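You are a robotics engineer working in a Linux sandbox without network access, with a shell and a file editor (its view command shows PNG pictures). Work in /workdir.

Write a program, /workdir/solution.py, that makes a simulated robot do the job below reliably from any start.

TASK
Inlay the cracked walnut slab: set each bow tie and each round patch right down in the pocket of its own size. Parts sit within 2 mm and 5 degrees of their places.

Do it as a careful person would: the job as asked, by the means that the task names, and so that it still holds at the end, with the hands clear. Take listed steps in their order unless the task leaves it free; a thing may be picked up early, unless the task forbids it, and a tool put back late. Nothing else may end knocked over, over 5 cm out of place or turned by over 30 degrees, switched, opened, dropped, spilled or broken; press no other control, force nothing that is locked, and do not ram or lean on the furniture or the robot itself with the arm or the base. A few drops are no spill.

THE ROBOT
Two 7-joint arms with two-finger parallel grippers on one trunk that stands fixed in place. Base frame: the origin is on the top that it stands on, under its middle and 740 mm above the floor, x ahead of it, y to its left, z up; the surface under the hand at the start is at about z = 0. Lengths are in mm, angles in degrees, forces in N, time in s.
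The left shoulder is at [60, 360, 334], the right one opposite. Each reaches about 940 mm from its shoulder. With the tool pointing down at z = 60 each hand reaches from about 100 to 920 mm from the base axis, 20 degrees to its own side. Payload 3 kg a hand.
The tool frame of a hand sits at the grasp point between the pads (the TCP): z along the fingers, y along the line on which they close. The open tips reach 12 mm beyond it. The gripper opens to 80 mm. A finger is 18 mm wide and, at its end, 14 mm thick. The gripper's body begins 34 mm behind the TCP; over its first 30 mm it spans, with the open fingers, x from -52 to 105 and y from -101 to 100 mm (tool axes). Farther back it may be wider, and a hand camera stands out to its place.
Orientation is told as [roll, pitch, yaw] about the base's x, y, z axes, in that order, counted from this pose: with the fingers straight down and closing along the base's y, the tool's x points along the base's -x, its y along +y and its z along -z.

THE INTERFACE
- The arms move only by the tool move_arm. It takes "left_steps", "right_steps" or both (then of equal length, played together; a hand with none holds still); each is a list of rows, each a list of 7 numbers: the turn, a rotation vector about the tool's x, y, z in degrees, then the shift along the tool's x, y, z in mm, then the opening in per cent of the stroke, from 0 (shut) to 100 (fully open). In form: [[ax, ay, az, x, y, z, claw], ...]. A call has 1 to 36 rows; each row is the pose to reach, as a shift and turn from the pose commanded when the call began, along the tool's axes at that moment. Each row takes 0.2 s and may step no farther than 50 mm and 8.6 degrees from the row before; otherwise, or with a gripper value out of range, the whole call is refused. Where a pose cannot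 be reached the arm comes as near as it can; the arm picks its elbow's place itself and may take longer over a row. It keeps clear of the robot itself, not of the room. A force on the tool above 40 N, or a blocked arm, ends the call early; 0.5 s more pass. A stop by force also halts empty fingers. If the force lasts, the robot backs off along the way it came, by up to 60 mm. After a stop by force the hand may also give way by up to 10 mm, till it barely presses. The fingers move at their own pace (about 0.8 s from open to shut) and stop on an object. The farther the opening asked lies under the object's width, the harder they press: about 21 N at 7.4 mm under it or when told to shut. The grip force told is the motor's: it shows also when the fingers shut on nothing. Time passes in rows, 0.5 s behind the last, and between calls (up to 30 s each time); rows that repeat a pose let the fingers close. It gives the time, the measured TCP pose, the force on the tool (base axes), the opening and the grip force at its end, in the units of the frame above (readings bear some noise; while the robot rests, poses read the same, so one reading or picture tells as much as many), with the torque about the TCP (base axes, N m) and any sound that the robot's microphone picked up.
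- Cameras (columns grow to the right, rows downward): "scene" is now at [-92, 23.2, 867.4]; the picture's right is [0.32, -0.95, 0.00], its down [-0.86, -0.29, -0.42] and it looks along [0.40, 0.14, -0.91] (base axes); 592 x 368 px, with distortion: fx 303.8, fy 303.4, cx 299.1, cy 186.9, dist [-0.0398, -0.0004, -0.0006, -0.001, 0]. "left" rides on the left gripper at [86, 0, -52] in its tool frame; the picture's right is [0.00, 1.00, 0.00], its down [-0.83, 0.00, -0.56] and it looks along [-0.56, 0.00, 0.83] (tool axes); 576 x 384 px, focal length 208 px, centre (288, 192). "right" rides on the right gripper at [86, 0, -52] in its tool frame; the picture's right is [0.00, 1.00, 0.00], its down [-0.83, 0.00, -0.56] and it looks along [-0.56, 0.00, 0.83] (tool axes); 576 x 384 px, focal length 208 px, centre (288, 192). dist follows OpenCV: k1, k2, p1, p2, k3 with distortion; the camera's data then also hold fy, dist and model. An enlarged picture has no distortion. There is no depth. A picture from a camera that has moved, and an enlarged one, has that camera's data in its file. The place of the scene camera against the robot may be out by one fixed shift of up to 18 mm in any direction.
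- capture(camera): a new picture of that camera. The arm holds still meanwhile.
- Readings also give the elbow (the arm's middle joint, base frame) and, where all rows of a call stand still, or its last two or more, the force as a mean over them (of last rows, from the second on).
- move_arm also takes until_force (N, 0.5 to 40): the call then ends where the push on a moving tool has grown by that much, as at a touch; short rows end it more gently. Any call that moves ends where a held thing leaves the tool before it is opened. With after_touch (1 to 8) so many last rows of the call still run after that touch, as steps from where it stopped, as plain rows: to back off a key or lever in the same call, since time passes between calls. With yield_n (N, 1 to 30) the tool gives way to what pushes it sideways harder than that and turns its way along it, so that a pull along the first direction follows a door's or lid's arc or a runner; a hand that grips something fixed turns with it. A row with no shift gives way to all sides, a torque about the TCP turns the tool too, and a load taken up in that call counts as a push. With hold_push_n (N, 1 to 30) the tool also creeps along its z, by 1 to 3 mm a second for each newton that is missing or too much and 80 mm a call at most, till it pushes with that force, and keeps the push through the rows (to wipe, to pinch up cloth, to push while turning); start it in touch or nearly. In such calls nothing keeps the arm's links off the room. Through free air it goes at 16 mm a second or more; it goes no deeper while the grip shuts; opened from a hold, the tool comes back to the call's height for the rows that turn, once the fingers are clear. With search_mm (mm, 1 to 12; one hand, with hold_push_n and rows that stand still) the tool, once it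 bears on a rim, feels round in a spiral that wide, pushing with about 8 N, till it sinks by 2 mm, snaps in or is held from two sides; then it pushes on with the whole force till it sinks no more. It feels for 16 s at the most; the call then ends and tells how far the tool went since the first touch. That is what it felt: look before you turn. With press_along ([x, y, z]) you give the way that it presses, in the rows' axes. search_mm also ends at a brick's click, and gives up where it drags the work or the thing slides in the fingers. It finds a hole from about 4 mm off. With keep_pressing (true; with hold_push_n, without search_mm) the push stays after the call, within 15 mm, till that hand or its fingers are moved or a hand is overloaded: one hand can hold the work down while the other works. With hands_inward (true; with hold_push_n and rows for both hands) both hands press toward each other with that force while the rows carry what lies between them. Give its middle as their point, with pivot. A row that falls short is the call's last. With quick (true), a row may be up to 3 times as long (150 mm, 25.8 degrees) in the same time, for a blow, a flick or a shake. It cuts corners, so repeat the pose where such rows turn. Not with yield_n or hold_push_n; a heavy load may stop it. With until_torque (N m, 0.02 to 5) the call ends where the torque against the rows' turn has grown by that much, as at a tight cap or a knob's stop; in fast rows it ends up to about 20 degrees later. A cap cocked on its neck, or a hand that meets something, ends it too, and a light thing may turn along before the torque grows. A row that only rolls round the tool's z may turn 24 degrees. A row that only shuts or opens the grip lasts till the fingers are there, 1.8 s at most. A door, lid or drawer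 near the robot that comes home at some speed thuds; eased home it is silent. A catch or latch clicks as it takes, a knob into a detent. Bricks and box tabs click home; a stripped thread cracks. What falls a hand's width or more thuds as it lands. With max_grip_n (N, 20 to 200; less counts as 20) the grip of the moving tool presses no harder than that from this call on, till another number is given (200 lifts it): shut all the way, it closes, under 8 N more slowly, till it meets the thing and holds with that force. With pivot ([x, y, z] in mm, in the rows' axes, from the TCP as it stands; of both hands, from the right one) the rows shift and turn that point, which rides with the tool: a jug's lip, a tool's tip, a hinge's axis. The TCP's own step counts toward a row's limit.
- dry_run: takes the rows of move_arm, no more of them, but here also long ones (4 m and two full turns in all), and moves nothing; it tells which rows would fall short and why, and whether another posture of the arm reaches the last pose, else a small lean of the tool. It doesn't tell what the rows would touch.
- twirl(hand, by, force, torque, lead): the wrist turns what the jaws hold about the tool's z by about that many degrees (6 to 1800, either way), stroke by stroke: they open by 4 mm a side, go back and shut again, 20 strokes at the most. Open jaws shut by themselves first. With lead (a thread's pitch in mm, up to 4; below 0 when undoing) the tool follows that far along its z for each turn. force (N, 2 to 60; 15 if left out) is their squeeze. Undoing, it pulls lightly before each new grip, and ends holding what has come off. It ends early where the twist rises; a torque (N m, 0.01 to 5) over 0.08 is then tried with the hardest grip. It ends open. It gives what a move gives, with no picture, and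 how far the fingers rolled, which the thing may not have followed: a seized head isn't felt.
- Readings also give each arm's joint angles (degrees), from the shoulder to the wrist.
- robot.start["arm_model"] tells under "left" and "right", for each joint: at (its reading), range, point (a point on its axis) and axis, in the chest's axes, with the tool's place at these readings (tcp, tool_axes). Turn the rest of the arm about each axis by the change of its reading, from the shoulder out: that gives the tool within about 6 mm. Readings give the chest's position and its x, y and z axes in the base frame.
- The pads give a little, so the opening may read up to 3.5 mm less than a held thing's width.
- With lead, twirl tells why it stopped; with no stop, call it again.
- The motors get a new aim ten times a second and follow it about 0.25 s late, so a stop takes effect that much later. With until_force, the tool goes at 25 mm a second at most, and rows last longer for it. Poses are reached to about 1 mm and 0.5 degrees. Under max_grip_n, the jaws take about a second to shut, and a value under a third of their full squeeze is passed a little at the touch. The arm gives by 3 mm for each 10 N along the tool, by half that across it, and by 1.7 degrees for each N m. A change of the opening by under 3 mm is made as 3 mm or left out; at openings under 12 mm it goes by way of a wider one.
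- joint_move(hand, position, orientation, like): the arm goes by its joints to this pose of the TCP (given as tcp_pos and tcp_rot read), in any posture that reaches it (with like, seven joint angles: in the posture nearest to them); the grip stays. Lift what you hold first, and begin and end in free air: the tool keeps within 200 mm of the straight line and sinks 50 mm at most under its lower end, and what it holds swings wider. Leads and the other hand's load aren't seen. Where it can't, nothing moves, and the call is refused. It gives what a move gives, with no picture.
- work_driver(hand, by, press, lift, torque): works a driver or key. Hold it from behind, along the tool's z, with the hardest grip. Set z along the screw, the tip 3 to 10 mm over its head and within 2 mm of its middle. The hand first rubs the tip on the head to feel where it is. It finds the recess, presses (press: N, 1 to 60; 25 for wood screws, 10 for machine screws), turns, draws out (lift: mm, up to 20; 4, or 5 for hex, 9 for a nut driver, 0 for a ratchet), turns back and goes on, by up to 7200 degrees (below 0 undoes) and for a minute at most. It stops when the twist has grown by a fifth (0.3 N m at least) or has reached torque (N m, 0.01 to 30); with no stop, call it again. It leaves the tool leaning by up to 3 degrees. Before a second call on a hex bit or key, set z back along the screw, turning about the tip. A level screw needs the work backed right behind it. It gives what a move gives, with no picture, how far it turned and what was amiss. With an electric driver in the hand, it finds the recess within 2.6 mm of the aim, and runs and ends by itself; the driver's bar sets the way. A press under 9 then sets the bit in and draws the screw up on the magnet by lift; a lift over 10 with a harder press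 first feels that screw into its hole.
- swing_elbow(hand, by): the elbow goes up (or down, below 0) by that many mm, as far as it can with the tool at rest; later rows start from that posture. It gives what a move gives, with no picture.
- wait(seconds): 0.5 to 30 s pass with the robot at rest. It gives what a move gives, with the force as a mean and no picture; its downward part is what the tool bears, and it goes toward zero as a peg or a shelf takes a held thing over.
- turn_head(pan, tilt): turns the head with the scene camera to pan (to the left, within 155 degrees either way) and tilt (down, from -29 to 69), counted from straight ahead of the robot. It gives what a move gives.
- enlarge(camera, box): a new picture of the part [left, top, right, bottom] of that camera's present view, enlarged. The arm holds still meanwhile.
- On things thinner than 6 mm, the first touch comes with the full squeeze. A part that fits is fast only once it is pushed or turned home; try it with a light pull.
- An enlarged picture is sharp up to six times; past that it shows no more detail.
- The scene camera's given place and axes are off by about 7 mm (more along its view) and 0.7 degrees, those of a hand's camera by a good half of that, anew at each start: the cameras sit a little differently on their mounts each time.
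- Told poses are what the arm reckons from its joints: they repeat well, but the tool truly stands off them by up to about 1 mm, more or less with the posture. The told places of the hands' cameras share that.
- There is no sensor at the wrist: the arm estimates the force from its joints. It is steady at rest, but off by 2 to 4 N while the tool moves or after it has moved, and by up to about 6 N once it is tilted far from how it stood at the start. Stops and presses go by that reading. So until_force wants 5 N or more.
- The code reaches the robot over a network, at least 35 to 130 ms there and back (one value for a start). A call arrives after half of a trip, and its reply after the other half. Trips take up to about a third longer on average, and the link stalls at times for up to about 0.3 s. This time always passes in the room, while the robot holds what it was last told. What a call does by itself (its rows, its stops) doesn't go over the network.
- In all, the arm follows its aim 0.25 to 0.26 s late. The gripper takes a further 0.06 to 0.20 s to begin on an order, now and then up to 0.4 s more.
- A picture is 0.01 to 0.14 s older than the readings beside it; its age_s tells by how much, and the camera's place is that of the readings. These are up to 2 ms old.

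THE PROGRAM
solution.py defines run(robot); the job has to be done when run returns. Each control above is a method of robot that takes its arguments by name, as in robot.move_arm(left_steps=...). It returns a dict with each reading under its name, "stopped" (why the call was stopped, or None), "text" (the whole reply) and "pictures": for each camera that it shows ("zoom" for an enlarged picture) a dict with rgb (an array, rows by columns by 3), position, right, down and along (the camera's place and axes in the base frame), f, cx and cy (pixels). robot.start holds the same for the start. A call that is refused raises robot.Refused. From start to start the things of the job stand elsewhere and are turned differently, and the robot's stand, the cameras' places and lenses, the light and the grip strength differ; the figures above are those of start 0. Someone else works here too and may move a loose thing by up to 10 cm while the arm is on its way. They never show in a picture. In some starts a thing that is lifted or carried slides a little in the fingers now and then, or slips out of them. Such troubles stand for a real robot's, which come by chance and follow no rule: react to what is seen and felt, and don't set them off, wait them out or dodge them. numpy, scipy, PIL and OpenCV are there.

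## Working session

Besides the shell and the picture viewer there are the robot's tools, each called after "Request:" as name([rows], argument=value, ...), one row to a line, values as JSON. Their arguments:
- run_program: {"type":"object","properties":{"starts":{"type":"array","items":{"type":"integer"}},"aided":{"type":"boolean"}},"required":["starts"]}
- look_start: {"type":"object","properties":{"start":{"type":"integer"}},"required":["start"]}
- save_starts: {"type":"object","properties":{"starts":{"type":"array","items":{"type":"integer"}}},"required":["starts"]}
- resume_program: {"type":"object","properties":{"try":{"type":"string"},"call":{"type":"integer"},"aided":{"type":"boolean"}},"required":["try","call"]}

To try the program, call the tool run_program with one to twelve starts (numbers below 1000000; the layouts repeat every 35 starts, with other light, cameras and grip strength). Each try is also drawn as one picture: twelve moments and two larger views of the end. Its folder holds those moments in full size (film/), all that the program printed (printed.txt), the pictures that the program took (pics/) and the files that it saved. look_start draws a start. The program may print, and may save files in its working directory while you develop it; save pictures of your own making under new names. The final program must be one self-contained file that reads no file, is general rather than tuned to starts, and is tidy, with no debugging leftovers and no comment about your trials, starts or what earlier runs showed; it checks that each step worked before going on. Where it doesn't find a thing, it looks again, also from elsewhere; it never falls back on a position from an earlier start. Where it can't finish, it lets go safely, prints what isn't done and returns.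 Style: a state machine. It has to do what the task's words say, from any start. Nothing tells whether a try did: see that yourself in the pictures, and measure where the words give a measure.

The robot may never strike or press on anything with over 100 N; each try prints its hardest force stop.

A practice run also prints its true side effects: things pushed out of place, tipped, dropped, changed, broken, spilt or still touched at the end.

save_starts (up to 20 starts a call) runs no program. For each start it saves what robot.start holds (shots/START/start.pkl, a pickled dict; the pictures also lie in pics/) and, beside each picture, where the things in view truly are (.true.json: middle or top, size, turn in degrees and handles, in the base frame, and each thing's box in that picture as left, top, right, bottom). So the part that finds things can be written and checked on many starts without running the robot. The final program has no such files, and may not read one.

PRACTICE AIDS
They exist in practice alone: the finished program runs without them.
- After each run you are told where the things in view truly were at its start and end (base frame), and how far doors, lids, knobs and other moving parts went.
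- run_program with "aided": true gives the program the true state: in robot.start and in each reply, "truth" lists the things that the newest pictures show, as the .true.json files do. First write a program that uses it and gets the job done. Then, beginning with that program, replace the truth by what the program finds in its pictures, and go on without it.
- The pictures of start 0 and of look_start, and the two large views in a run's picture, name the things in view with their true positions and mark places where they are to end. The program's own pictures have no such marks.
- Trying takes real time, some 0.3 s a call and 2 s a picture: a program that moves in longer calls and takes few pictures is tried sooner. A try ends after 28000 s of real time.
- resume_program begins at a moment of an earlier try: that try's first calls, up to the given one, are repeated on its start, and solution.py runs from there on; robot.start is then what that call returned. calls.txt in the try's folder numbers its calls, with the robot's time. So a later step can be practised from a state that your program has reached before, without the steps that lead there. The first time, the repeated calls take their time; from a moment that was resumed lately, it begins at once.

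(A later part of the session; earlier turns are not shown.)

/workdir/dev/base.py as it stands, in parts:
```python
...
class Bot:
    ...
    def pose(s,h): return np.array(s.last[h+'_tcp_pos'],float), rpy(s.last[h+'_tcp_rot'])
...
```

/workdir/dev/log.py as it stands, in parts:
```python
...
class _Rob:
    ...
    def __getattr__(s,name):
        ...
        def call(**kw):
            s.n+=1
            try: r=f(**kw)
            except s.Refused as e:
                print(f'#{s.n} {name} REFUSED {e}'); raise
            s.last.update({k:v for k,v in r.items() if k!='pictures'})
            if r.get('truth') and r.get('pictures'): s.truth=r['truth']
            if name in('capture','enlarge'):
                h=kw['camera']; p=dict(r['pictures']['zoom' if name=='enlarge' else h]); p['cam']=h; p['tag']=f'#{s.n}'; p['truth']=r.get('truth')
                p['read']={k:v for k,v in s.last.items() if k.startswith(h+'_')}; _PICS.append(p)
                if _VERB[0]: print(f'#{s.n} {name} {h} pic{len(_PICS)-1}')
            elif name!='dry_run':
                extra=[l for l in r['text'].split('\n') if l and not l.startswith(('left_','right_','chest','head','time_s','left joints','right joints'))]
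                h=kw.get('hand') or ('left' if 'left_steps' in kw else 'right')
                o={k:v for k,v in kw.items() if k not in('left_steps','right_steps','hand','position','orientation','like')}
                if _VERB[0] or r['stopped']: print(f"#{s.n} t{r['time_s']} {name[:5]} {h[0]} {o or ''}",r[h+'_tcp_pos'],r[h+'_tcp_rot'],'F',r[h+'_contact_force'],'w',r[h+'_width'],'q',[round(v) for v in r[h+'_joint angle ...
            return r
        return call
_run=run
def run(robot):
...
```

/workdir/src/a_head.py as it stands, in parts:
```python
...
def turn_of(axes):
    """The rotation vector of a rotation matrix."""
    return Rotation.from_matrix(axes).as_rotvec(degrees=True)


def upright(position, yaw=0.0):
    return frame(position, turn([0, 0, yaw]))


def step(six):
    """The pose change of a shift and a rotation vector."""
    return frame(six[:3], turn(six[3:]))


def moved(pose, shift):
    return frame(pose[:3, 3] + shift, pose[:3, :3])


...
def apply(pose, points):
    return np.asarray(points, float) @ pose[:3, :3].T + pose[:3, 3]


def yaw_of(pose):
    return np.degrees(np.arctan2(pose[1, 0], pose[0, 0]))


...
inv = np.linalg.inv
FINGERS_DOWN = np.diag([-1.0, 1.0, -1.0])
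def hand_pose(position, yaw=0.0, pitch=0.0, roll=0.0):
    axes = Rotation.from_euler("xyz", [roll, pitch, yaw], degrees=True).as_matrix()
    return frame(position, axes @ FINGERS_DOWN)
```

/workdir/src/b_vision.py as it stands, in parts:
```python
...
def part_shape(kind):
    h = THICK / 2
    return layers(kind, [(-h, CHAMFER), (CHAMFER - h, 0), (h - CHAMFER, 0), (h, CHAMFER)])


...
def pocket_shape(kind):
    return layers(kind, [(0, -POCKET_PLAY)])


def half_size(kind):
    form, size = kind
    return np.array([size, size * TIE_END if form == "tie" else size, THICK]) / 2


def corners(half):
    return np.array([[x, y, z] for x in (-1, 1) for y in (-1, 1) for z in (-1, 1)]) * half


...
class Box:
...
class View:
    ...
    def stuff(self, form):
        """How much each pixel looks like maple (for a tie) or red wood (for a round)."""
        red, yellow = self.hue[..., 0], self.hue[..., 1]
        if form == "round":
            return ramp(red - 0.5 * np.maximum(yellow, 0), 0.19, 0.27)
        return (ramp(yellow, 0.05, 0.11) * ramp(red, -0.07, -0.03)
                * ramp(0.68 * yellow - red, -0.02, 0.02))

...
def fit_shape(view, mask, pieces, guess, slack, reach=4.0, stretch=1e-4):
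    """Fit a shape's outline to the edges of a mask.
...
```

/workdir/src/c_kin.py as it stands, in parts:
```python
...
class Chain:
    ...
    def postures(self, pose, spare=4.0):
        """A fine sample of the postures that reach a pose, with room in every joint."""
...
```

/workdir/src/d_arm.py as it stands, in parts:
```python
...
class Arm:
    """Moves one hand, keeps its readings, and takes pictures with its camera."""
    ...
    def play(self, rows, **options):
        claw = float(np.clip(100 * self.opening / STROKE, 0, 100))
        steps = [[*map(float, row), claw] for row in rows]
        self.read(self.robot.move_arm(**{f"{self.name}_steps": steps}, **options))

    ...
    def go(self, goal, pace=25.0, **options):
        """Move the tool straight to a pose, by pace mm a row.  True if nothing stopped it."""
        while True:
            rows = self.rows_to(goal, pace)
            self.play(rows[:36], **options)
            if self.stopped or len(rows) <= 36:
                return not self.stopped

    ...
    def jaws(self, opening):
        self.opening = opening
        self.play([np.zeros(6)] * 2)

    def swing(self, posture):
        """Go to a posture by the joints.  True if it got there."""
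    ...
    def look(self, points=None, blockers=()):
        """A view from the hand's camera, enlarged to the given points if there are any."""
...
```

Request:
run_program(starts=[4], aided=true)

```text
start 4: the program crashed; ended at 143 s after 130 calls; force stops 0; side effects: none; picture: runs/011_start4/film.png
truly, at the start (base frame, mm): maple bow tie middle [313.0, -355.0, 11.0], turned -84.0 degrees; maple bow tie middle [218.0, 293.0, 11.0], turned -75.0 degrees; maple bow tie middle [379.0, 295.0, 11.0], turned -94.0 degrees; maple bow tie middle [440.0, -404.0, 11.0], turned -83.0 degrees; maple bow tie middle [147.0, -246.0, 11.0], turned -93.0 degrees; maple bow tie middle [516.0, 304.0, 11.0], turned -76.0 degrees; maple bow tie middle [286.0, 284.0, 11.0], turned -93.0 degrees; maple bow tie middle [387.0, -359.0, 11.0], turned -84.0 degrees; round red patch middle [328.0, 345.0, 11.0], turned -93.0 degrees; round red patch middle [299.0, -477.0, 11.0], turned 139.0 degrees; round red patch middle [434.0, -324.0, 11.0], turned 24.0 degrees; round red patch middle [466.0, 308.0, 11.0], turned 66.0 degrees; round red patch middle [249.0, 386.0, 11.0], turned -24.0 degrees; leaflet middle [659.0, 35.0, 133.0], turned -88.0 degrees; cracked walnut slab middle [360.0, -40.0, 21.0], turned -90.0 degrees
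truly, at the end (base frame, mm): maple bow tie middle [354.0, 157.0, 40.0], turned 4.0 degrees; maple bow tie middle [218.0, 293.0, 11.0], turned -75.0 degrees; maple bow tie middle [379.0, 295.0, 11.0], turned -94.0 degrees; maple bow tie middle [440.0, -404.0, 11.0], turned -83.0 degrees; maple bow tie middle [516.0, 304.0, 11.0], turned -76.0 degrees; maple bow tie middle [286.0, 284.0, 11.0], turned -93.0 degrees; maple bow tie middle [387.0, -359.0, 11.0], turned -84.0 degrees; round red patch middle [328.0, 345.0, 11.0], turned -93.0 degrees; round red patch middle [299.0, -477.0, 11.0], turned 139.0 degrees; round red patch middle [434.0, -324.0, 11.0], turned 24.0 degrees; round red patch middle [466.0, 308.0, 11.0], turned 66.0 degrees; round red patch middle [249.0, 386.0, 11.0], turned -24.0 degrees; short red strip middle [352.0, 747.0, 10.0], turned 0.0 degrees; short walnut rail middle [342.0, 790.0, 10.0], turned 0.0 degrees; short maple strip middle [352.0, 833.0, 10.0], turned 0.0 degrees; short maple strip middle [342.0, 876.0, 10.0], turned 0.0 degrees
as the tool got"]
   left [ 0.15 -0.18  0.4 ]
#119 t128.6 move_ r {'hold_push_n': 15} [354.6, 157.5, 54.5] [0.8, 1.2, 4.1] F [-1.0, -3.2, 12.9] w 18.4 q [-69, -53, 126, 112, 61, 49, 19]  
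   left [ 0.15 -0.18  0.3 ]
#120 t130.2 move_ r  [354.6, 157.5, 54.5] [0.8, 1.2, 4.1] F [0.1, 1.5, -1.3] w 28.4 q [-69, -53, 126, 112, 61, 49, 19]  
#121 t131.4 move_ r  [354.2, 157.2, 109.3] [0.8, 1.2, 4.2] F [1.4, 0.7, -2.2] w 28.4 q [-64, -48, 120, 114, 56, 53, 21]  
#122 enlarge right pic20
#123 t133.0 move_ r  [354.4, 157.2, 109.1] [0.8, 1.2, 4.1] F [1.4, 0.6, -2.2] w 0.0 q [-64, -48, 120, 113, 56, 53, 21]  
#124 t134.1 move_ r  [355.4, 156.7, 65.4] [-0.2, -0.1, 4.1] F [1.2, 0.1, -0.5] w 0.0 q [-67, -53, 124, 112, 59, 50, 20]  
#125 t135.9 move_ r {'until_force': 10} [355.3, 157.9, 62.5] [-0.1, -0.1, 4.2] F [0.1, 0.4, -1.8] w 0.0 q [-67, -53, 125, 112, 60, 50, 20] stopped in row 6 (right hand): the force on the tool changed by as much as was asked; the commanded pose now lies on the row's line, as far along as the tool got ["stopped in row 6 (right hand): the force on the tool changed by as much as was asked; the commanded pose now lies on the row's line, as far along as the tool got"]
#126 t137.3 move_ r {'hold_push_n': 20} [355.4, 157.9, 62.5] [0.1, -0.1, 4.2] F [-5.3, -4.4, 21.5] w 0.0 q [-67, -53, 125, 112, 60, 50, 20]  
#127 t138.7 move_ r  [355.1, 157.2, 122.9] [-0.1, -0.2, 4.2] F [4.2, 0.9, -0.1] w 0.0 q [-63, -47, 119, 114, 53, 53, 23]  
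#128 capture right pic21
#129 t142.6 move_ r  [336.6, -449.9, 198.0] [-0.3, 0.3, -84.4] F [0.5, 0.9, 0.1] w 0.0 q [-58, -46, 50, 170, 44, 53, 35]  
#130 capture right pic22
[{'name': 'round red patch', 'centre': [466.0, 308.0, 11.0], 'size': [20.0, 20.0, 21.0], 'yaw': 66.0, 'tilt': 0, 'foot_top_z': [0.0, 21.0]}, {'name': 'round red patch', 'centre': [249.0, 386.0, 11.0], 'size': [20.0, 20.0, 21.0], 'yaw': -24.0, 'tilt': 0, 'foot_top_z': [0.0, 21.0]}]
[(('round', 30), array([ 300, -479]), 0, 0.9452166557312012)]
Traceback (most recent call last):
  File "solution.py", line 664, in run
    try: _run(_Rob(robot))
         ~~~~^^^^^^^^^^^^^
  File "solution.py", line 601, in run
    g=upright([*[f for f in F if f[0]==K][0][1],10.5],-84)
                ~~~~~~~~~~~~~~~~~~~~~~~~~^^^
IndexError: list index out of range
```

```bash
cd /workdir && sed -e "s/stopped in row \([0-9]*\).*/STOP\1/" runs/011_start4/printed.txt | cut -c1-150 | head -60; echo ...; grep -E "^(===|   left|inhand|pocket)|STOP|hold_push" <(sed -e "s/stopped in row \([0-9]*\).*/STOP\1/" runs/011_start4/printed.txt) | sed -e 's/ q \[.*\]//' | cut -c1-130 | tail -n +14
```

```text
#1 t0.8 move_ l  [588.1, 111.3, 369.8] [0.0, -0.1, -0.1] F [-0.5, 0.8, -2.0] w 80.0 q [22, 5, 4, 107, 0, 68, 25]  
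#2 t1.9 move_ r  [480.8, -469.3, 370.0] [0.0, -0.1, -0.1] F [1.8, 3.1, 0.7] w 80.0 q [-15, -21, 1, 135, 0, 66, -15]  
#3 t5.5 move_ l  [249.3, 649.8, 380.2] [-0.3, 0.0, 40.0] F [0.1, 1.3, -1.3] w 80.0 q [-16, -47, -33, 146, -24, 77, 6]  
#4 t9.2 move_ r  [324.7, -363.2, 138.4] [0.1, -0.2, -78.0] F [1.9, 2.2, -0.2] w 36.0 q [-53, -60, 77, 174, 74, 61, 31]  ["right hand out of reach, app
#5 enlarge right pic0
#6 enlarge right pic1
part [ 313.7  -355.85   10.5 ] -83.88536390146572 1.0 0.8675496688741722
#7 t10.9 move_ r  [313.6, -355.2, 48.2] [-0.3, 0.0, -83.7] F [-0.2, 1.0, -1.1] w 36.0 q [-69, -54, 106, 170, 98, 52, 27]  
#8 t11.8 move_ r  [313.7, -356.0, 48.5] [0.1, 0.3, -84.0] F [0.0, 2.0, -2.1] w 36.0 q [-69, -54, 106, 170, 99, 52, 27]  
#9 t13.4 move_ r {'until_force': 8} [313.8, -355.8, 23.6] [0.0, -0.3, -84.0] F [2.1, 0.2, 0.6] w 36.0 q [-74, -55, 113, 168, 105, 51, 24]  
#10 t14.8 move_ r  [313.7, -355.8, 23.6] [0.0, -0.3, -84.0] F [2.1, 0.4, 0.5] w 18.6 q [-74, -55, 113, 168, 105, 51, 24]  
#11 t16.1 move_ r  [313.8, -355.5, 89.1] [0.0, -0.3, -84.0] F [1.3, 0.2, -1.5] w 18.6 q [-58, -55, 92, 174, 87, 55, 34]  ["right hand out of reach, ap
#12 t20.9 move_ r  [409.9, 154.5, 102.6] [0.2, 0.0, 4.1] F [2.0, 2.0, -1.0] w 18.6 q [-70, -56, 118, 107, 60, 58, 17]  
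#13 t21.8 move_ r  [409.6, 155.1, 99.8] [0.2, 0.0, 4.1] F [1.0, 1.7, -1.2] w 18.6 q [-70, -56, 118, 107, 61, 58, 17]  
#14 enlarge right pic2
inhand [ 0.6  -0.77 12.53] [ 0.13  0.25 -0.14] 0.66 0.94
#15 enlarge right pic3
pocket [355.28 156.8   39.18] 4.17 0.48 0.95
=== off [0, 0, 0]
#16 t23.3 move_ r  [355.9, 157.5, 81.9] [-0.2, -0.5, 4.0] F [0.4, 1.0, -1.0] w 18.6 q [-65, -53, 121, 112, 59, 52, 21]  
#17 t24.2 move_ r  [355.7, 157.8, 64.8] [0.4, 0.0, 4.0] F [0.3, 0.4, -0.5] w 18.6 q [-67, -53, 125, 112, 60, 49, 20]  
#18 t25.0 move_ r  [355.2, 157.6, 64.3] [-0.1, -0.3, 4.0] F [-0.7, 1.0, -0.1] w 18.6 q [-67, -53, 124, 112, 59, 50, 20]  
#19 t25.9 move_ r  [355.6, 157.7, 64.1] [0.0, -0.3, 4.0] F [1.8, 0.6, 0.1] w 18.6 q [-67, -53, 124, 112, 59, 50, 20]  
#20 t26.7 move_ r  [356.6, 157.4, 64.9] [0.5, -0.3, 3.9] F [1.9, 1.1, -0.5] w 18.6 q [-67, -53, 125, 112, 60, 49, 20]  
#21 t27.5 move_ r  [355.4, 157.7, 64.9] [0.0, -0.3, 4.0] F [1.9, 1.4, -0.5] w 18.4 q [-67, -53, 124, 112, 59, 50, 20]  
#22 t28.8 move_ r {'until_force': 12} [355.8, 157.7, 64.8] [0.0, -0.3, 4.0] F [2.2, 0.8, 1.3] w 18.4 q [-67, -53, 124, 112, 59, 50, 20] STOP3
   left [ 0.03  0.11 12.77]
#23 t30.2 move_ r {'hold_push_n': 15} [356.1, 157.8, 64.6] [0.1, -0.2, 4.2] F [-1.5, -3.4, 13.5] w 18.4 q [-67, -53, 124, 112, 60, 50, 20]  
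   left [ 0.33  0.21 12.57]
#24 t32.3 move_ r  [355.9, 158.1, 89.8] [0.1, 0.1, 4.2] F [-0.9, 1.6, -0.5] w 18.4 q [-65, -51, 122, 113, 57, 52, 21]  
#25 t33.6 move_ r  [409.3, 154.5, 99.4] [0.0, -0.2, 4.1] F [0.7, 1.5, -2.0] w 18.4 q [-72, -53, 122, 107, 56, 55, 19]  
#26 enlarge right pic4
inhand [-0.72 -0.37 14.66] [ 0.17 -0.39 -0.05] 0.67 0.92
#27 enlarge right pic5
pocket [355.29 157.14  39.22] 4.1 0.47 0.97
=== off [0.6, 0, 0]
#28 t35.2 move_ r  [355.8, 157.5, 84.4] [-0.1, 0.2, 4.0] F [0.6, 2.2, 0.2] w 18.4 q [-65, -52, 122, 112, 58, 52, 21]  
#29 t36.0 move_ r  [355.0, 158.4, 66.7] [0.5, 0.7, 4.0] F [0.1, 2.8, -2.3] w 18.4 q [-67, -53, 124, 112, 60, 51, 20]  
#30 t36.9 move_ r  [354.6, 157.2, 66.5] [-0.1, 0.3, 4.0] F [0.5, 2.6, -0.8] w 18.4 q [-66, -53, 124, 112, 60, 51, 20]  
#31 t37.7 move_ r  [355.8, 156.9, 66.4] [0.4, 0.2, 4.0] F [2.1, 2.6, -1.4] w 18.4 q [-67, -53, 124, 112, 60, 50, 20]  
#32 t38.5 move_ r  [355.6, 158.0, 67.4] [0.0, 0.7, 4.0] F [1.6, -0.5, -1.0] w 18.4 q [-67, -53, 124, 112, 60, 51, 20]  
#33 t39.4 move_ r  [355.1, 157.4, 66.9] [0.1, 0.6, 4.0] F [0.7, 0.6, -1.3] w 18.4 q [-67, -53, 124, 112, 60, 51, 20]  
#34 t41.5 move_ r {'until_force': 12} [354.4, 157.5, 54.8] [0.4, 0.3, 4.0] F [-0.5, 0.0, -0.2] w 18.4 q [-69, -52, 127, 112, 59, 48, 20] STOP6
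   left [-0.85  0.08  0.63]
#35 t43.0 move_ r {'hold_push_n': 15} [354.4, 157.6, 54.7] [0.4, 0.3, 4.0] F [-6.5, -5.2, 14.9] w 18.4 q [-69, -52, 127, 112, 59, 48, 20]  
   left [-0.85  0.18  0.53]
#36 t45.0 move_ r  [355.1, 157.8, 78.8] [0.3, 0.1, 4.0] F [2.1, 0.8, -0.9] w 18.4 q [-67, -50, 124, 113, 57, 50, 21]  
#37 t46.3 move_ r  [410.1, 154.5, 99.4] [0.3, 0.1, 4.0] F [-0.3, 1.2, 0.1] w 18.4 q [-73, -52, 123, 107, 55, 54, 19]  
#38 enlarge right pic6
inhand [-0.39 -0.61 14.22] [ 0.45 -0.38 -0.04] 0.66 0.9
#39 enlarge right pic7
pocket [355.07 156.99  39.24] 4.06 0.48 0.97
=== off [0, 0.6, 0]
#40 t47.8 move_ r  [354.5, 157.8, 84.0] [-0.1, 0.2, 4.4] F [-0.2, 1.7, -2.0] w 18.4 q [-66, -50, 123, 113, 57, 51, 21]  
#41 t48.8 move_ r  [354.7, 158.1, 65.7] [0.5, 0.6, 4.0] F [0.0, 0.4, 0.6] w 18.4 q [-68, -52, 125, 112, 59, 50, 20]  
#42 t49.7 move_ r  [355.2, 158.0, 67.2] [0.5, 0.6, 4.0] F [-0.6, 1.4, -1.5] w 18.4 q [-68, -52, 125, 112, 59, 50, 20]  
#43 t50.5 move_ r  [354.0, 158.3, 65.8] [0.4, 0.1, 4.0] F [2.3, 2.1, -1.3] w 18.4 q [-67, -52, 125, 112, 59, 49, 20]  
#44 t51.4 move_ r  [354.9, 158.2, 65.9] [0.4, 0.1, 4.0] F [0.9, 0.3, 0.9] w 18.4 q [-67, -52, 125, 112, 59, 49, 20]  
#45 t52.2 move_ r  [355.1, 158.2, 66.7] [0.5, 0.6, 4.0] F [0.8, 0.4, -1.8] w 18.4 q [-68, -52, 125, 112, 59, 50, 20]  
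#46 t53.6 move_ r {'until_force': 12} [354.9, 158.2, 64.4] [0.5, 0.6, 4.0] F [-0.6, 1.9, 0.0] w 18.4 q [-68, -52, 125, 112, 59, 50, 20] STOP4
...
   left [-0.85  0.18  0.53]
inhand [-0.39 -0.61 14.22] [ 0.45 -0.38 -0.04] 0.66 0.9
pocket [355.07 156.99  39.24] 4.06 0.48 0.97
=== off [0, 0.6, 0]
#46 t53.6 move_ r {'until_force': 12} [354.9, 158.2, 64.4] [0.5, 0.6, 4.0] F [-0.6, 1.9, 0.0] w 18.4 STOP4
   left [ 0.16  0.13 10.67]
#47 t55.0 move_ r {'hold_push_n': 15} [354.9, 158.0, 63.9] [0.5, 0.5, 4.0] F [-4.8, -3.2, 14.0] w 18.4  
   left [ 0.16 -0.07 10.17]
inhand [-0.64 -0.78 14.24] [ 0.55 -0.48  0.05] 0.66 0.88
pocket [355.15 156.88  39.25] 4.07 0.48 0.97
=== off [0, -1, 0]
#58 t66.2 move_ r {'until_force': 12} [354.3, 157.3, 54.7] [0.5, 0.3, 4.3] F [1.1, 1.2, 0.7] w 18.4 STOP6
   left [-0.28  0.81  0.95]
#59 t67.6 move_ r {'hold_push_n': 15} [354.3, 157.5, 54.7] [0.5, 0.3, 4.2] F [-2.3, -2.8, 14.6] w 18.4  
   left [-0.28  1.01  0.95]
inhand [-0.48 -0.67 14.35] [ 0.59 -0.45  0.03] 0.66 0.89
pocket [354.96 156.86  39.25] 4.06 0.48 0.97
=== off [-1, 0, 0]
#70 t78.5 move_ r {'until_force': 12} [354.0, 157.5, 54.9] [0.5, 0.3, 4.0] F [2.5, 1.9, 1.3] w 18.4 STOP6
   left [0.44 0.15 1.04]
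#71 t80.0 move_ r {'hold_push_n': 15} [354.1, 157.5, 54.9] [0.5, 0.3, 4.0] F [1.6, -1.5, 12.5] w 18.4  
   left [0.54 0.15 1.04]
inhand [-0.48 -0.81 14.5 ] [ 0.49 -0.35  0.  ] 0.66 0.92
pocket [355.17 156.97  39.24] 4.07 0.47 0.97
=== off [0, 1.6, 0]
#82 t90.4 move_ r {'until_force': 12} [355.3, 159.4, 64.7] [0.4, 0.3, 4.1] F [0.3, 2.3, -0.8] w 18.4 STOP4
   left [ 0.57  0.17 10.69]
#83 t91.8 move_ r {'hold_push_n': 15} [355.6, 159.6, 64.7] [0.6, 0.2, 4.1] F [-2.0, 0.4, 12.9] w 18.4  
   left [ 0.87  0.37 10.69]
inhand [-0.68 -0.61 13.82] [ 0.43 -0.58 -0.08] 0.66 0.91
pocket [355.38 157.2   39.24] 4.12 0.48 0.97
=== off [1.6, 0, 0]
#94 t102.5 move_ r {'until_force': 12} [356.4, 157.8, 64.3] [0.6, 0.2, 4.4] F [-1.2, 1.6, 0.5] w 18.4 STOP3
   left [-1.000e-02  1.300e-01  1.097e+01]
#95 t103.9 move_ r {'hold_push_n': 15} [357.0, 157.8, 64.3] [0.8, 0.3, 4.4] F [-3.0, -0.8, 14.4] w 18.4  
   left [ 0.59  0.13 10.97]
inhand [-0.46 -0.02 14.57] [ 0.69 -0.79 -0.1 ] 0.66 0.88
pocket [354.96 156.96  39.22] 4.08 0.48 0.96
=== off [0, 0, 1.5]
#106 t114.5 move_ r {'until_force': 12} [355.7, 158.0, 64.2] [0.7, 0.5, 4.9] F [1.2, 1.1, 0.7] w 18.4 STOP5
   left [ 0.98  1.22 10.12]
#107 t116.0 move_ r {'hold_push_n': 15} [355.9, 158.1, 64.1] [0.9, 0.6, 5.1] F [-3.0, 0.4, 14.7] w 18.4  
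   left [ 1.18  1.32 10.02]
inhand [-1.11 -0.86 14.67] [ 0.75 -1.27  0.09] 0.66 0.89
pocket [355.28 157.07  39.23] 4.07 0.48 0.96
=== off [0, 0, 0]
#118 t127.1 move_ r {'until_force': 12} [354.6, 157.5, 54.6] [0.8, 1.2, 4.1] F [2.2, 0.8, 0.8] w 18.4 STOP6
   left [ 0.15 -0.18  0.4 ]
#119 t128.6 move_ r {'hold_push_n': 15} [354.6, 157.5, 54.5] [0.8, 1.2, 4.1] F [-1.0, -3.2, 12.9] w 18.4  
   left [ 0.15 -0.18  0.3 ]
#125 t135.9 move_ r {'until_force': 10} [355.3, 157.9, 62.5] [-0.1, -0.1, 4.2] F [0.1, 0.4, -1.8] w 0.0 STOP6
#126 t137.3 move_ r {'hold_push_n': 20} [355.4, 157.9, 62.5] [0.1, -0.1, 4.2] F [-5.3, -4.4, 21.5] w 0.0  
```

```bash
cd /workdir && cat > dev/e7.py <<'E'
def run(robot):
    _VERB[0]=0
    L,R=Arm(robot,'left'),Arm(robot,'right')
    for a in (L,R): a.go(moved(a.pose,[0,0,max(0,370-a.pose[2,3])]),45)
    L.go(hand_pose([250,650,380],40),45)
    a=R; a.mount=step(np.array([-5.05,.1,8.9,-.44,.1,-.22]))
    def nat(T):
        q=a.chain.postures(T); return q[np.argmin(abs(q[:,2])+abs(q[:,4])+.3*abs(q[:,0]))]
    first=True
    for K,g,pk in ((('tie',96),upright([313,-355,10.5],-84),upright([355,157,39],4)),(('tie',48),upright([387,-359,10.5],-84),upright([385,-169,39],8)),(('round',25),upright([434,-324,10.5],0),upright([293,-91,39],0))):
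        a.opening=36 if K[0]=='tie' else 45
        a.swing(nat(moved(hand_pose(g[:3,3],yaw_of(g)),[30,0,110])))
        v=a.look(apply(g,corners(half_size(K)+12)))
        if first:
            a.cast=np.median(v.hue.reshape(-1,2),0); v=a.look(apply(g,corners(half_size(K)+12))); first=False
        f=fit_shape(v,v.stuff(K[0]),part_shape(K),g,[3,3,.01,.01,.01,3 if K[0]=='tie' else 0]); print('part',K,f.pose[:3,3].round(2),yaw_of(f.pose),f.seen,f.agree)
        G=hand_pose([*f.pose[:2,3],23.5],yaw_of(f.pose))
        a.go(moved(G,[0,0,40])); a.go(moved(G,[0,0,25])); a.go(G,until_force=8); a.jaws(0)
        H=inv(a.pose)@f.pose
        a.go(moved(a.pose,[0,0,70])); a.swing(nat(hand_pose([pk[0,3]+max(0,K[1]-36),pk[1,3],100],yaw_of(pk))))
        def aim(H):
            a.go(hand_pose([pk[0,3]+max(0,K[1]-36),pk[1,3],100],yaw_of(pk)))
            v=a.look(apply(a.pose@H,corners(half_size(K)+6)))
            f=fit_shape(v,v.stuff(K[0]),part_shape(K),a.pose@H,[3,1,2,1,5,1 if K[0]=='tie' else 0]); H=inv(a.pose)@f.pose
            print('inhand',H[:3,3].round(2),turn_of(H[:3,:3]@FINGERS_DOWN).round(2),round(f.seen,2),round(f.agree,2),end=' ')
            v=a.look(apply(pk,corners(half_size(K)*[1,1,0]+[8,8,0])),[Box(f.pose,half_size(K)+1)])
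            f=fit_shape(v,-v.light/.7,pocket_shape(K),pk,[3,3,.3,.01,.01,3 if K[0]=='tie' else 0]); print('pocket',f.pose[:3,3].round(2),round(yaw_of(f.pose),2),round(f.seen,2),round(f.agree,2))
            return H,f.pose
        offs=([0,0,0],[0,0,0],[0,.8,0],[1.2,0,0],[0,-1.6,0],[-1.6,1,0],[0,0,1.0] if K[0]=='tie' else [0,2.5,0],[0,0,0])
        for n,off in enumerate(offs):
            H,P=aim(H); 
            seat=upright([P[0,3]+off[0],P[1,3]+off[1],39.5],yaw_of(P)+off[2])@inv(H)
            def rel(): return np.r_[(a.pose[:3,3]-seat[:3,3]+[off[0],off[1],0]),yaw_of(a.pose@inv(seat))+off[2]].round(1)
            s=f'=== off {off} '
            for h in (32,21,14): a.go(moved(seat,[0,0,h])); s+=str(rel())
            a.go(moved(seat,[0,0,-3]),4,until_force=7); s+=' touch'+str(rel()); t=robot.last['time_s']
            a.play([np.zeros(6)]*2,hold_push_n=14,search_mm=3)
            print(s,'search',rel(),round(robot.last['time_s']-t,1),a.force,[l for l in robot.last['text'].split('\n') if l and not l.startswith(('left','right_','chest','head','time_s','right joints'))])
            if n<len(offs)-1: a.go(moved(a.pose,[0,0,30]),5)
        a.jaws(a.width+10); a.go(moved(a.pose,[0,0,60])); S=upright([*P[:2,3],39.5],yaw_of(P))
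        v=a.look(apply(S,corners(half_size(K)+12)))
E
cat src/a_head.py src/b_vision.py src/c_kin.py src/d_arm.py dev/e7.py dev/log.py > solution.py; sed -i "s/if _VERB\[0\] or r\['stopped'\]:/if _VERB[0]:/" dev/log.py solution.py; sed -i 's/^_run=run/_run=run\nimport sys as _sys; _sys.stdout=open("log.txt","w",buffering=1)/' dev/log.py solution.py
```

```text
(no output)
```

Request:
run_program(starts=[4])

```text
start 4: the program ran to its end; ended at 331 s after 250 calls; force stops 0; side effects: none; picture: runs/012_start4/film.png
truly, at the start (base frame, mm): maple bow tie middle [313.0, -355.0, 11.0], turned -84.0 degrees; maple bow tie middle [218.0, 293.0, 11.0], turned -75.0 degrees; maple bow tie middle [379.0, 295.0, 11.0], turned -94.0 degrees; maple bow tie middle [440.0, -404.0, 11.0], turned -83.0 degrees; maple bow tie middle [147.0, -246.0, 11.0], turned -93.0 degrees; maple bow tie middle [516.0, 304.0, 11.0], turned -76.0 degrees; maple bow tie middle [286.0, 284.0, 11.0], turned -93.0 degrees; maple bow tie middle [387.0, -359.0, 11.0], turned -84.0 degrees; round red patch middle [328.0, 345.0, 11.0], turned -93.0 degrees; round red patch middle [299.0, -477.0, 11.0], turned 139.0 degrees; round red patch middle [434.0, -324.0, 11.0], turned 24.0 degrees; round red patch middle [466.0, 308.0, 11.0], turned 66.0 degrees; round red patch middle [249.0, 386.0, 11.0], turned -24.0 degrees; leaflet middle [659.0, 35.0, 133.0], turned -88.0 degrees; cracked walnut slab middle [360.0, -40.0, 21.0], turned -90.0 degrees
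truly, at the end (base frame, mm): maple bow tie middle [354.0, 157.0, 40.0], turned 4.0 degrees; maple bow tie middle [218.0, 293.0, 11.0], turned -75.0 degrees; maple bow tie middle [379.0, 295.0, 11.0], turned -94.0 degrees; maple bow tie middle [440.0, -404.0, 11.0], turned -83.0 degrees; maple bow tie middle [147.0, -246.0, 11.0], turned -93.0 degrees; maple bow tie middle [516.0, 304.0, 11.0], turned -76.0 degrees; maple bow tie middle [286.0, 284.0, 11.0], turned -93.0 degrees; maple bow tie middle [384.0, -168.0, 40.0], turned 8.0 degrees; round red patch middle [328.0, 345.0, 11.0], turned -93.0 degrees; round red patch middle [299.0, -477.0, 11.0], turned 139.0 degrees; round red patch middle [292.0, -90.0, 40.0], turned 25.0 degrees; round red patch middle [466.0, 308.0, 11.0], turned 66.0 degrees; round red patch middle [249.0, 386.0, 11.0], turned -24.0 degrees; cracked walnut slab middle [360.0, -40.0, 21.0], turned -90.0 degrees; leaflet middle [659.0, 35.0, 133.0], turned -88.0 degrees; short red strip middle [352.0, 747.0, 10.0], turned 0.0 degrees
```

```bash
cd /workdir && cat $(ls -d runs/* | tail -1)/log.txt | cut -c1-420
```

```text
part ('tie', 96) [ 313.71 -355.86   10.5 ] -83.86003852223907 1.0 0.8133333333333334
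inhand [ 1.21 -0.3  12.62] [ 0.07  0.1  -0.42] 0.66 0.88 pocket [354.93 156.85  39.21] 4.02 0.48 0.96
=== off [0, 0, 0] [-0.2  0.6 32.1  0.2][ 0.   0.3 20.7  0.3][ 0.3 -1.  14.1 -0.3] touch[-0.1 -0.   9.8 -0.1] search [-0.7  0.1  0.6 -0.4] 6.0 [-1.6  0.1 -2.2] ['the right tool went since the first touch: [-0.8, -0.1, -8.5]', 'stopped in row 2 (right hand): it sank and bears again, or is held from two sides; the commanded pose is now the measured one']
inhand [ 0.87 -0.39 12.55] [ 0.22  0.45 -0.42] 0.67 0.91 pocket [354.96 156.81  39.19] 4.01 0.48 0.95
=== off [0, 0, 0] [ 0.6  0.3 32.1  0.2][-0.2  0.2 20.3  0.2][-0.4 -0.6 13.9 -0.3] touch[-0.2  0.1  0.6  0.3] search [-0.5 -0.   0.4  0.2] 6.2 [-0.7  0.7 -0.1] ['the right tool went since the first touch: [-0.4, -0.3, -0.1]', 'stopped in row 2 (right hand): it sank and bears again, or is held from two sides; the commanded pose is now the measured one']
inhand [ 0.46 -0.69 12.11] [ 0.48  0.8  -0.03] 0.67 0.88 pocket [355.06 156.7   39.21] 4.0 0.48 0.96
=== off [0, 0.8, 0] [ 0.6  1.3 33.1 -0.1][-1.1  0.9 20.4 -0.1][ 0.1 -0.  14.2 -0.1] touch[-0.1  0.1  9.4 -0.1] search [-0.2 -0.3  0.7 -0.2] 7.6 [ 0.3  1.1 -0.2] ['the right tool went since the first touch: [-0.3, -0.4, 0.0]', 'stopped in row 2 (right hand): it sank and bears again, or is held from two sides; the commanded pose is now the measured one']
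inhand [ 0.21 -0.8  12.2 ] [ 0.82  1.22 -0.11] 0.67 0.86 pocket [354.8  156.59  39.17] 4.0 0.48 0.96
=== off [1.2, 0, 0] [ 1.9 -0.3 32.5 -0.1][ 0.9 -0.  21.2  0. ][ 0.7  0.2 13.7  0. ] touch[ 1.7  0.2 10.2  0. ] search [-0.2 -0.1  0.7  0. ] 4.4 [ 1.  -1.6  2.4] ['the right tool went since the first touch: [-1.9, -0.3, -9.7]', 'stopped in row 2 (right hand): it sank and bears again, or is held from two sides; the commanded pose is now the measured one']
inhand [ 5.400e-01 -1.000e-02  1.202e+01] [ 0.79  1.32 -0.1 ] 0.66 0.87 pocket [354.69 156.6   39.2 ] 4.04 0.49 0.96
=== off [0, -1.6, 0] [-0.8 -1.6 32.  -0.1][ 0.2 -1.1 20.7 -0.1][-0.1 -1.9 14.5  0.4] touch[ 0.3 -1.3 10.7  0.3] search [-0.2  0.4  0.5  0.1] 3.3 [ 0.   2.6 -0.4] ['the right tool went since the first touch: [-0.6, 1.6, -10.0]', 'stopped in row 2 (right hand): it sank and bears again, or is held from two sides; the commanded pose is now the measured one']
inhand [ 0.31 -0.35 12.16] [ 0.9   1.6  -0.04] 0.67 0.85 pocket [355.   156.79  39.18] 3.99 0.48 0.95
=== off [-1.6, 1, 0] [-1.2  1.  32.8 -0. ][-1.6  1.3 20.4 -0. ][-1.5  1.2 14.4 -0. ] touch[-1.9  0.4  9.8 -0.1] search [-0.5  0.3  0.3 -0. ] 3.7 [ 0.2 -1.8  1.1] ['the right tool went since the first touch: [1.1, -0.3, -9.7]', 'stopped in row 2 (right hand): it sank and bears again, or is held from two sides; the commanded pose is now the measured one']
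inhand [ 0.36 -0.77 11.75] [ 0.83  1.64 -0.05] 0.68 0.89 pocket [354.96 156.6   39.22] 4.01 0.49 0.95
=== off [0, 0, 1.0] [ 0.3 -0.3 32.2  1.2][ 0.1  0.2 20.5  0.9][-0.2 -0.3 14.5  0.9] touch[-0.   0.1 10.3  0.8] search [-0.4  0.   0.7  0.2] 4.4 [-0.2 -0.5 -0.7] ['the right tool went since the first touch: [-0.5, -0.2, -9.2]', 'stopped in row 2 (right hand): it sank and bears again, or is held from two sides; the commanded pose is now the measured one']
inhand [-1.000e-02 -3.000e-02  1.163e+01] [0.71 1.5  0.21] 0.65 0.92 pocket [355.05 157.06  39.23] 4.02 0.49 0.95
=== off [0, 0, 0] [-0.3 -0.7 32.  -0.1][-0.1  0.4 21.6  0.4][ 0.1  0.7 13.9 -0.1] touch[-0.  -0.1  1.  -0.2] search [-0.4 -0.1  0.9 -0.2] 6.1 [ 1.1 -0.4 -0.9] ['the right tool went since the first touch: [-0.4, 0.0, 0.0]', 'stopped in row 2 (right hand): it sank and bears again, or is held from two sides; the commanded pose is now the measured one']
part ('tie', 48) [ 387.87 -360.62   10.5 ] -83.8103124509417 1.0 0.9230769230769231
inhand [ 1.27 -0.33 12.94] [-0.23  0.34 -0.4 ] 0.65 0.99 pocket [ 384.86 -168.17   39.19] 7.84 0.71 0.93
=== off [0, 0, 0] [-0.5  0.5 32.8 -0.4][ 0.6 -0.6 20.9  0.3][-0.5 -0.8 13.8  0.2] touch[ 0.   0.5 10.   0.2] search [-0.4  0.   0.7  0.2] 3.0 [-2.1  0.3  5.4] ['the right tool went since the first touch: [-0.5, -0.6, -9.4]', 'stopped in row 2 (right hand): it sank and bears again, or is held from two sides; the commanded pose is now the measured one']
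inhand [ 0.94 -0.59 12.89] [-0.15  0.72 -0.4 ] 0.66 0.99 pocket [ 385.04 -168.21   39.21] 7.9 0.72 0.99
=== off [0, 0, 0] [-0.  -0.  31.7 -0.4][ 0.3  0.3 20.9  0.2][ 0.1 -0.  13.9  0.2] touch[ 0.3  0.5 10.2  0.2] search [-0.2 -0.4  0.5  0.1] 3.1 [0.7 1.8 0. ] ['the right tool went since the first touch: [-0.6, -0.7, -9.5]', 'stopped in row 2 (right hand): it sank and bears again, or is held from two sides; the commanded pose is now the measured one']
inhand [ 1.06 -0.73 12.63] [-0.25  1.11 -0.36] 0.66 0.96 pocket [ 384.61 -168.51   39.26] 8.43 0.73 1.0
=== off [0, 0.8, 0] [ 0.1  1.1 31.7  0. ][-0.   0.4 21.1  0. ][-0.2  1.1 13.9  0. ] touch[ 0.5  1.4 10.5  0. ] search [-0.3 -0.2  0.4 -0.4] 4.0 [0.9 1.5 0.1] ['the right tool went since the first touch: [-0.9, -1.3, -9.9]', 'stopped in row 2 (right hand): it sank and bears again, or is held from two sides; the commanded pose is now the measured one']
inhand [ 1.3  -0.47 12.58] [-0.07  1.81 -0.15] 0.66 0.98 pocket [ 384.68 -168.3    39.18] 7.92 0.72 0.99
=== off [1.2, 0, 0] [ 1.7 -0.1 31.9 -0.1][ 1.8  0.3 20.8  0.4][ 1.  -0.5 13.9 -0.1] touch[ 1.3 -0.  10.5 -0.1] search [-0.8 -0.4  0.3 -0.1] 4.6 [0.  0.3 0.3] ['the right tool went since the first touch: [-1.7, -0.3, -9.8]', 'stopped in row 2 (right hand): it sank and bears again, or is held from two sides; the commanded pose is now the measured one']
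inhand [ 1.16 -0.64 12.68] [ 0.03  2.17 -0.15] 0.66 0.98 pocket [ 384.21 -168.52   39.48] 8.09 0.72 1.0
=== off [0, -1.6, 0] [ 0.3 -2.4 31.8  0.2][ 0.  -1.1 21.8  0.2][ 0.1 -2.2 13.5  0.2] touch[ 0.  -1.1  9.9  0.2] search [-0.5 -0.2  0.1 -0.1] 8.5 [ 2.1  0.8 -1.3] ['the right tool went since the first touch: [-1.0, 0.1, -0.1]', 'stopped in row 2 (right hand): it sank and bears again, or is held from two sides; the commanded pose is now the measured one']
inhand [ 1.12 -0.3  12.04] [ 0.07  3.36 -0.2 ] 0.66 0.96 pocket [ 384.74 -168.4    39.17] 8.2 0.76 1.0
=== off [-1.6, 1, 0] [-1.8  1.3 31.4  0.4][-1.9  1.5 21.7 -0.3][-0.7  0.6 13.3  0.1] touch[-2.1  0.3 10.2  0.2] search [-0.8  0.1  0.6 -0.5] 3.0 [2.7 1.9 0.5] ['the right tool went since the first touch: [0.9, -0.4, -9.7]', 'stopped in row 2 (right hand): it sank and bears again, or is held from two sides; the commanded pose is now the measured one']
inhand [ 1.03 -0.47 11.85] [ 0.03  3.72 -0.2 ] 0.67 0.98 pocket [ 384.57 -168.38   39.17] 7.87 0.77 0.98
=== off [0, 0, 1.0] [-0.4 -0.7 31.2  0.8][ 0.4  0.8 21.3  1.2][-0.9 -0.3 14.2  1.1] touch[ 0.6 -0.  10.7  1.2] search [-0.7 -0.   0.5  0.3] 4.2 [1.7 1.8 0.3] ['the right tool went since the first touch: [-1.1, -0.1, -9.5]', 'stopped in row 2 (right hand): it sank and bears again, or is held from two sides; the commanded pose is now the measured one']
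inhand [ 0.84 -0.61 11.96] [ 0.31  3.7  -0.18] 0.67 0.95 pocket [ 384.69 -168.37   39.16] 7.86 0.75 0.98
=== off [0, 0, 0] [ 0.1 -0.5 32.3 -0.1][-0.6  0.  20.7 -0.2][ 0.3 -0.4 14.3 -0.2] touch[ 0.6  0.2 10.4 -0.2] search [-0.2 -0.3  0.6  0.2] 3.1 [-1.   2.3 -1.1] ['the right tool went since the first touch: [-0.6, -0.4, -9.4]', 'stopped in row 2 (right hand): it sank and bears again, or is held from two sides; the commanded pose is now the measured one']
part ('round', 25) [ 435.46 -324.15   10.5 ] 4.679562481359063e-08 1.0 1.0
inhand [-0.52 -0.31 12.53] [ 0.06 -0.45  0.1 ] 0.87 0.86 pocket [292.74 -90.34  39.46] 0.0 1.0 0.72
=== off [0, 0, 0] [ 0.6  0.4 32.7  0.3][-1.   0.2 20.3  0.3][ 0.7  0.2 14.2 -0.3] touch[ 0.6 -0.1  9.5 -0.3] search [ 0.2  0.2 -0.  -0.3] 3.0 [ 0.6  2.1 -1.3] ['the right tool went since the first touch: [-0.3, 0.1, -9.3]', 'stopped in row 2 (right hand): it sank and bears again, or is held from two sides; the commanded pose is now the measured one']
inhand [-0.42 -0.66 11.97] [ 0.19 -0.39  0.1 ] 0.81 0.86 pocket [292.9  -90.36  39.47] 0.0 1.0 0.73
=== off [0, 0, 0] [-0.3 -0.4 32.4  0.2][-0.3 -0.3 20.8  0.2][ 0.1  0.8 14.5 -0.4] touch[-0.1  0.1  0.6  0.1] search [-0.2 -0.4  0.7  1.1] 5.4 [0.2 4.1 1.9] ['the right tool went since the first touch: [-0.1, -0.6, 0.2]', 'stopped in row 2 (right hand): it sank and bears again, or is held from two sides; the commanded pose is now the measured one']
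inhand [-0.56 -0.49 12.  ] [ 0.16 -0.49  0.1 ] 0.83 0.87 pocket [292.84 -90.44  39.43] 0.0 1.0 0.71
=== off [0, 0.8, 0] [ 0.5  1.  32.8  0.1][-0.3  0.7 20.1 -0.4][ 0.2  0.6 14.1  0.1] touch[0.4 0.9 9.9 0.1] search [0.2 0.2 0.6 0.1] 3.9 [ 0.3  2.7 -1. ] ['the right tool went since the first touch: [-0.2, -0.3, -9.3]', 'stopped in row 2 (right hand): it sank and bears again, or is held from two sides; the commanded pose is now the measured one']
inhand [-0.22 -0.4  12.08] [ 0.12 -0.52  0.1 ] 0.83 0.85 pocket [292.85 -90.32  39.49] 0.0 1.0 0.73
=== off [1.2, 0, 0] [ 1.2 -0.4 31.4  0.1][ 1.6 -0.1 22.  -0.4][ 0.5 -0.4 13.8  0.1] touch[ 1.7  0.2 10.4  0.2] search [-0.4  0.1  0.   0.2] 4.5 [-0.3  2.4 -0.7] ['the right tool went since the first touch: [-2.2, -0.2, -10.0]', 'stopped in row 2 (right hand): it sank and bears again, or is held from two sides; the commanded pose is now the measured one']
inhand [-0.45 -0.56 11.63] [ 0.24 -0.69  0.1 ] 0.82 0.85 pocket [293.2  -90.38  39.34] 0.0 1.0 0.73
=== off [0, -1.6, 0] [ 0.4 -1.3 31.6 -0.1][-0.4 -1.9 21.2  0.3][ 0.2 -1.3 14.1 -0.3] touch[ 0.9 -1.  10.6 -0.2] search [-0.6 -0.   0.4  0.1] 5.0 [1.9 0.6 3.7] ['the right tool went since the first touch: [-1.2, 0.7, -9.8]', 'stopped in row 2 (right hand): it sank and bears again, or is held from two sides; the commanded pose is now the measured one']
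inhand [-0.44 -0.57 11.97] [ 0.6  -1.18  0.1 ] 0.82 0.85 pocket [292.9  -90.37  39.48] 0.0 1.0 0.72
=== off [-1.6, 1, 0] [-1.9  1.4 31.2  0.2][-1.8  1.2 20.8  0.2][-1.2  0.7 13.9 -0.3] touch[-1.2  1.1  9.9 -0.3] search [-0.1  0.   0.2 -0.7] 4.0 [ 1.5  1.5 -0.2] ['the right tool went since the first touch: [1.0, -1.0, -9.7]', 'stopped in row 2 (right hand): it sank and bears again, or is held from two sides; the commanded pose is now the measured one']
inhand [-0.55 -0.28 10.52] [ 0.37 -0.1   0.1 ] 0.84 0.87 pocket [292.84 -90.32  39.5 ] 0.0 1.0 0.74
=== off [0, 2.5, 0] [ 0.9  2.6 32.8 -0.1][-0.5  2.5 20.5  0.4][ 0.7  2.5 14.7 -0.2] touch[ 0.2  2.5 11.1 -0.2] search [ 0.1  0.1  1.5 -0.2] 5.1 [ 0.7  1.2 -0.9] ['the right tool went since the first touch: [-0.2, -2.5, -9.9]', 'stopped in row 2 (right hand): it sank and bears again, or is held from two sides; the commanded pose is now the measured one']
inhand [-0.28 -0.26 11.68] [-0.04 -0.18  0.1 ] 0.86 0.86 pocket [292.85 -90.2   39.43] 0.0 1.0 0.73
=== off [0, 0, 0] [ 0.  -0.4 31.3  0.3][-0.1 -0.4 21.5 -0.3][ 0.1  0.1 13.7  0.2] touch[0.1 0.2 0.3 0.2] search [-0.1 -0.3  0.4  0.4] 4.8 [1.9 2.1 0.3] ['the right tool went since the first touch: [-0.2, -0.6, 0.1]', 'stopped in row 2 (right hand): it sank and bears again, or is held from two sides; the commanded pose is now the measured one']
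```

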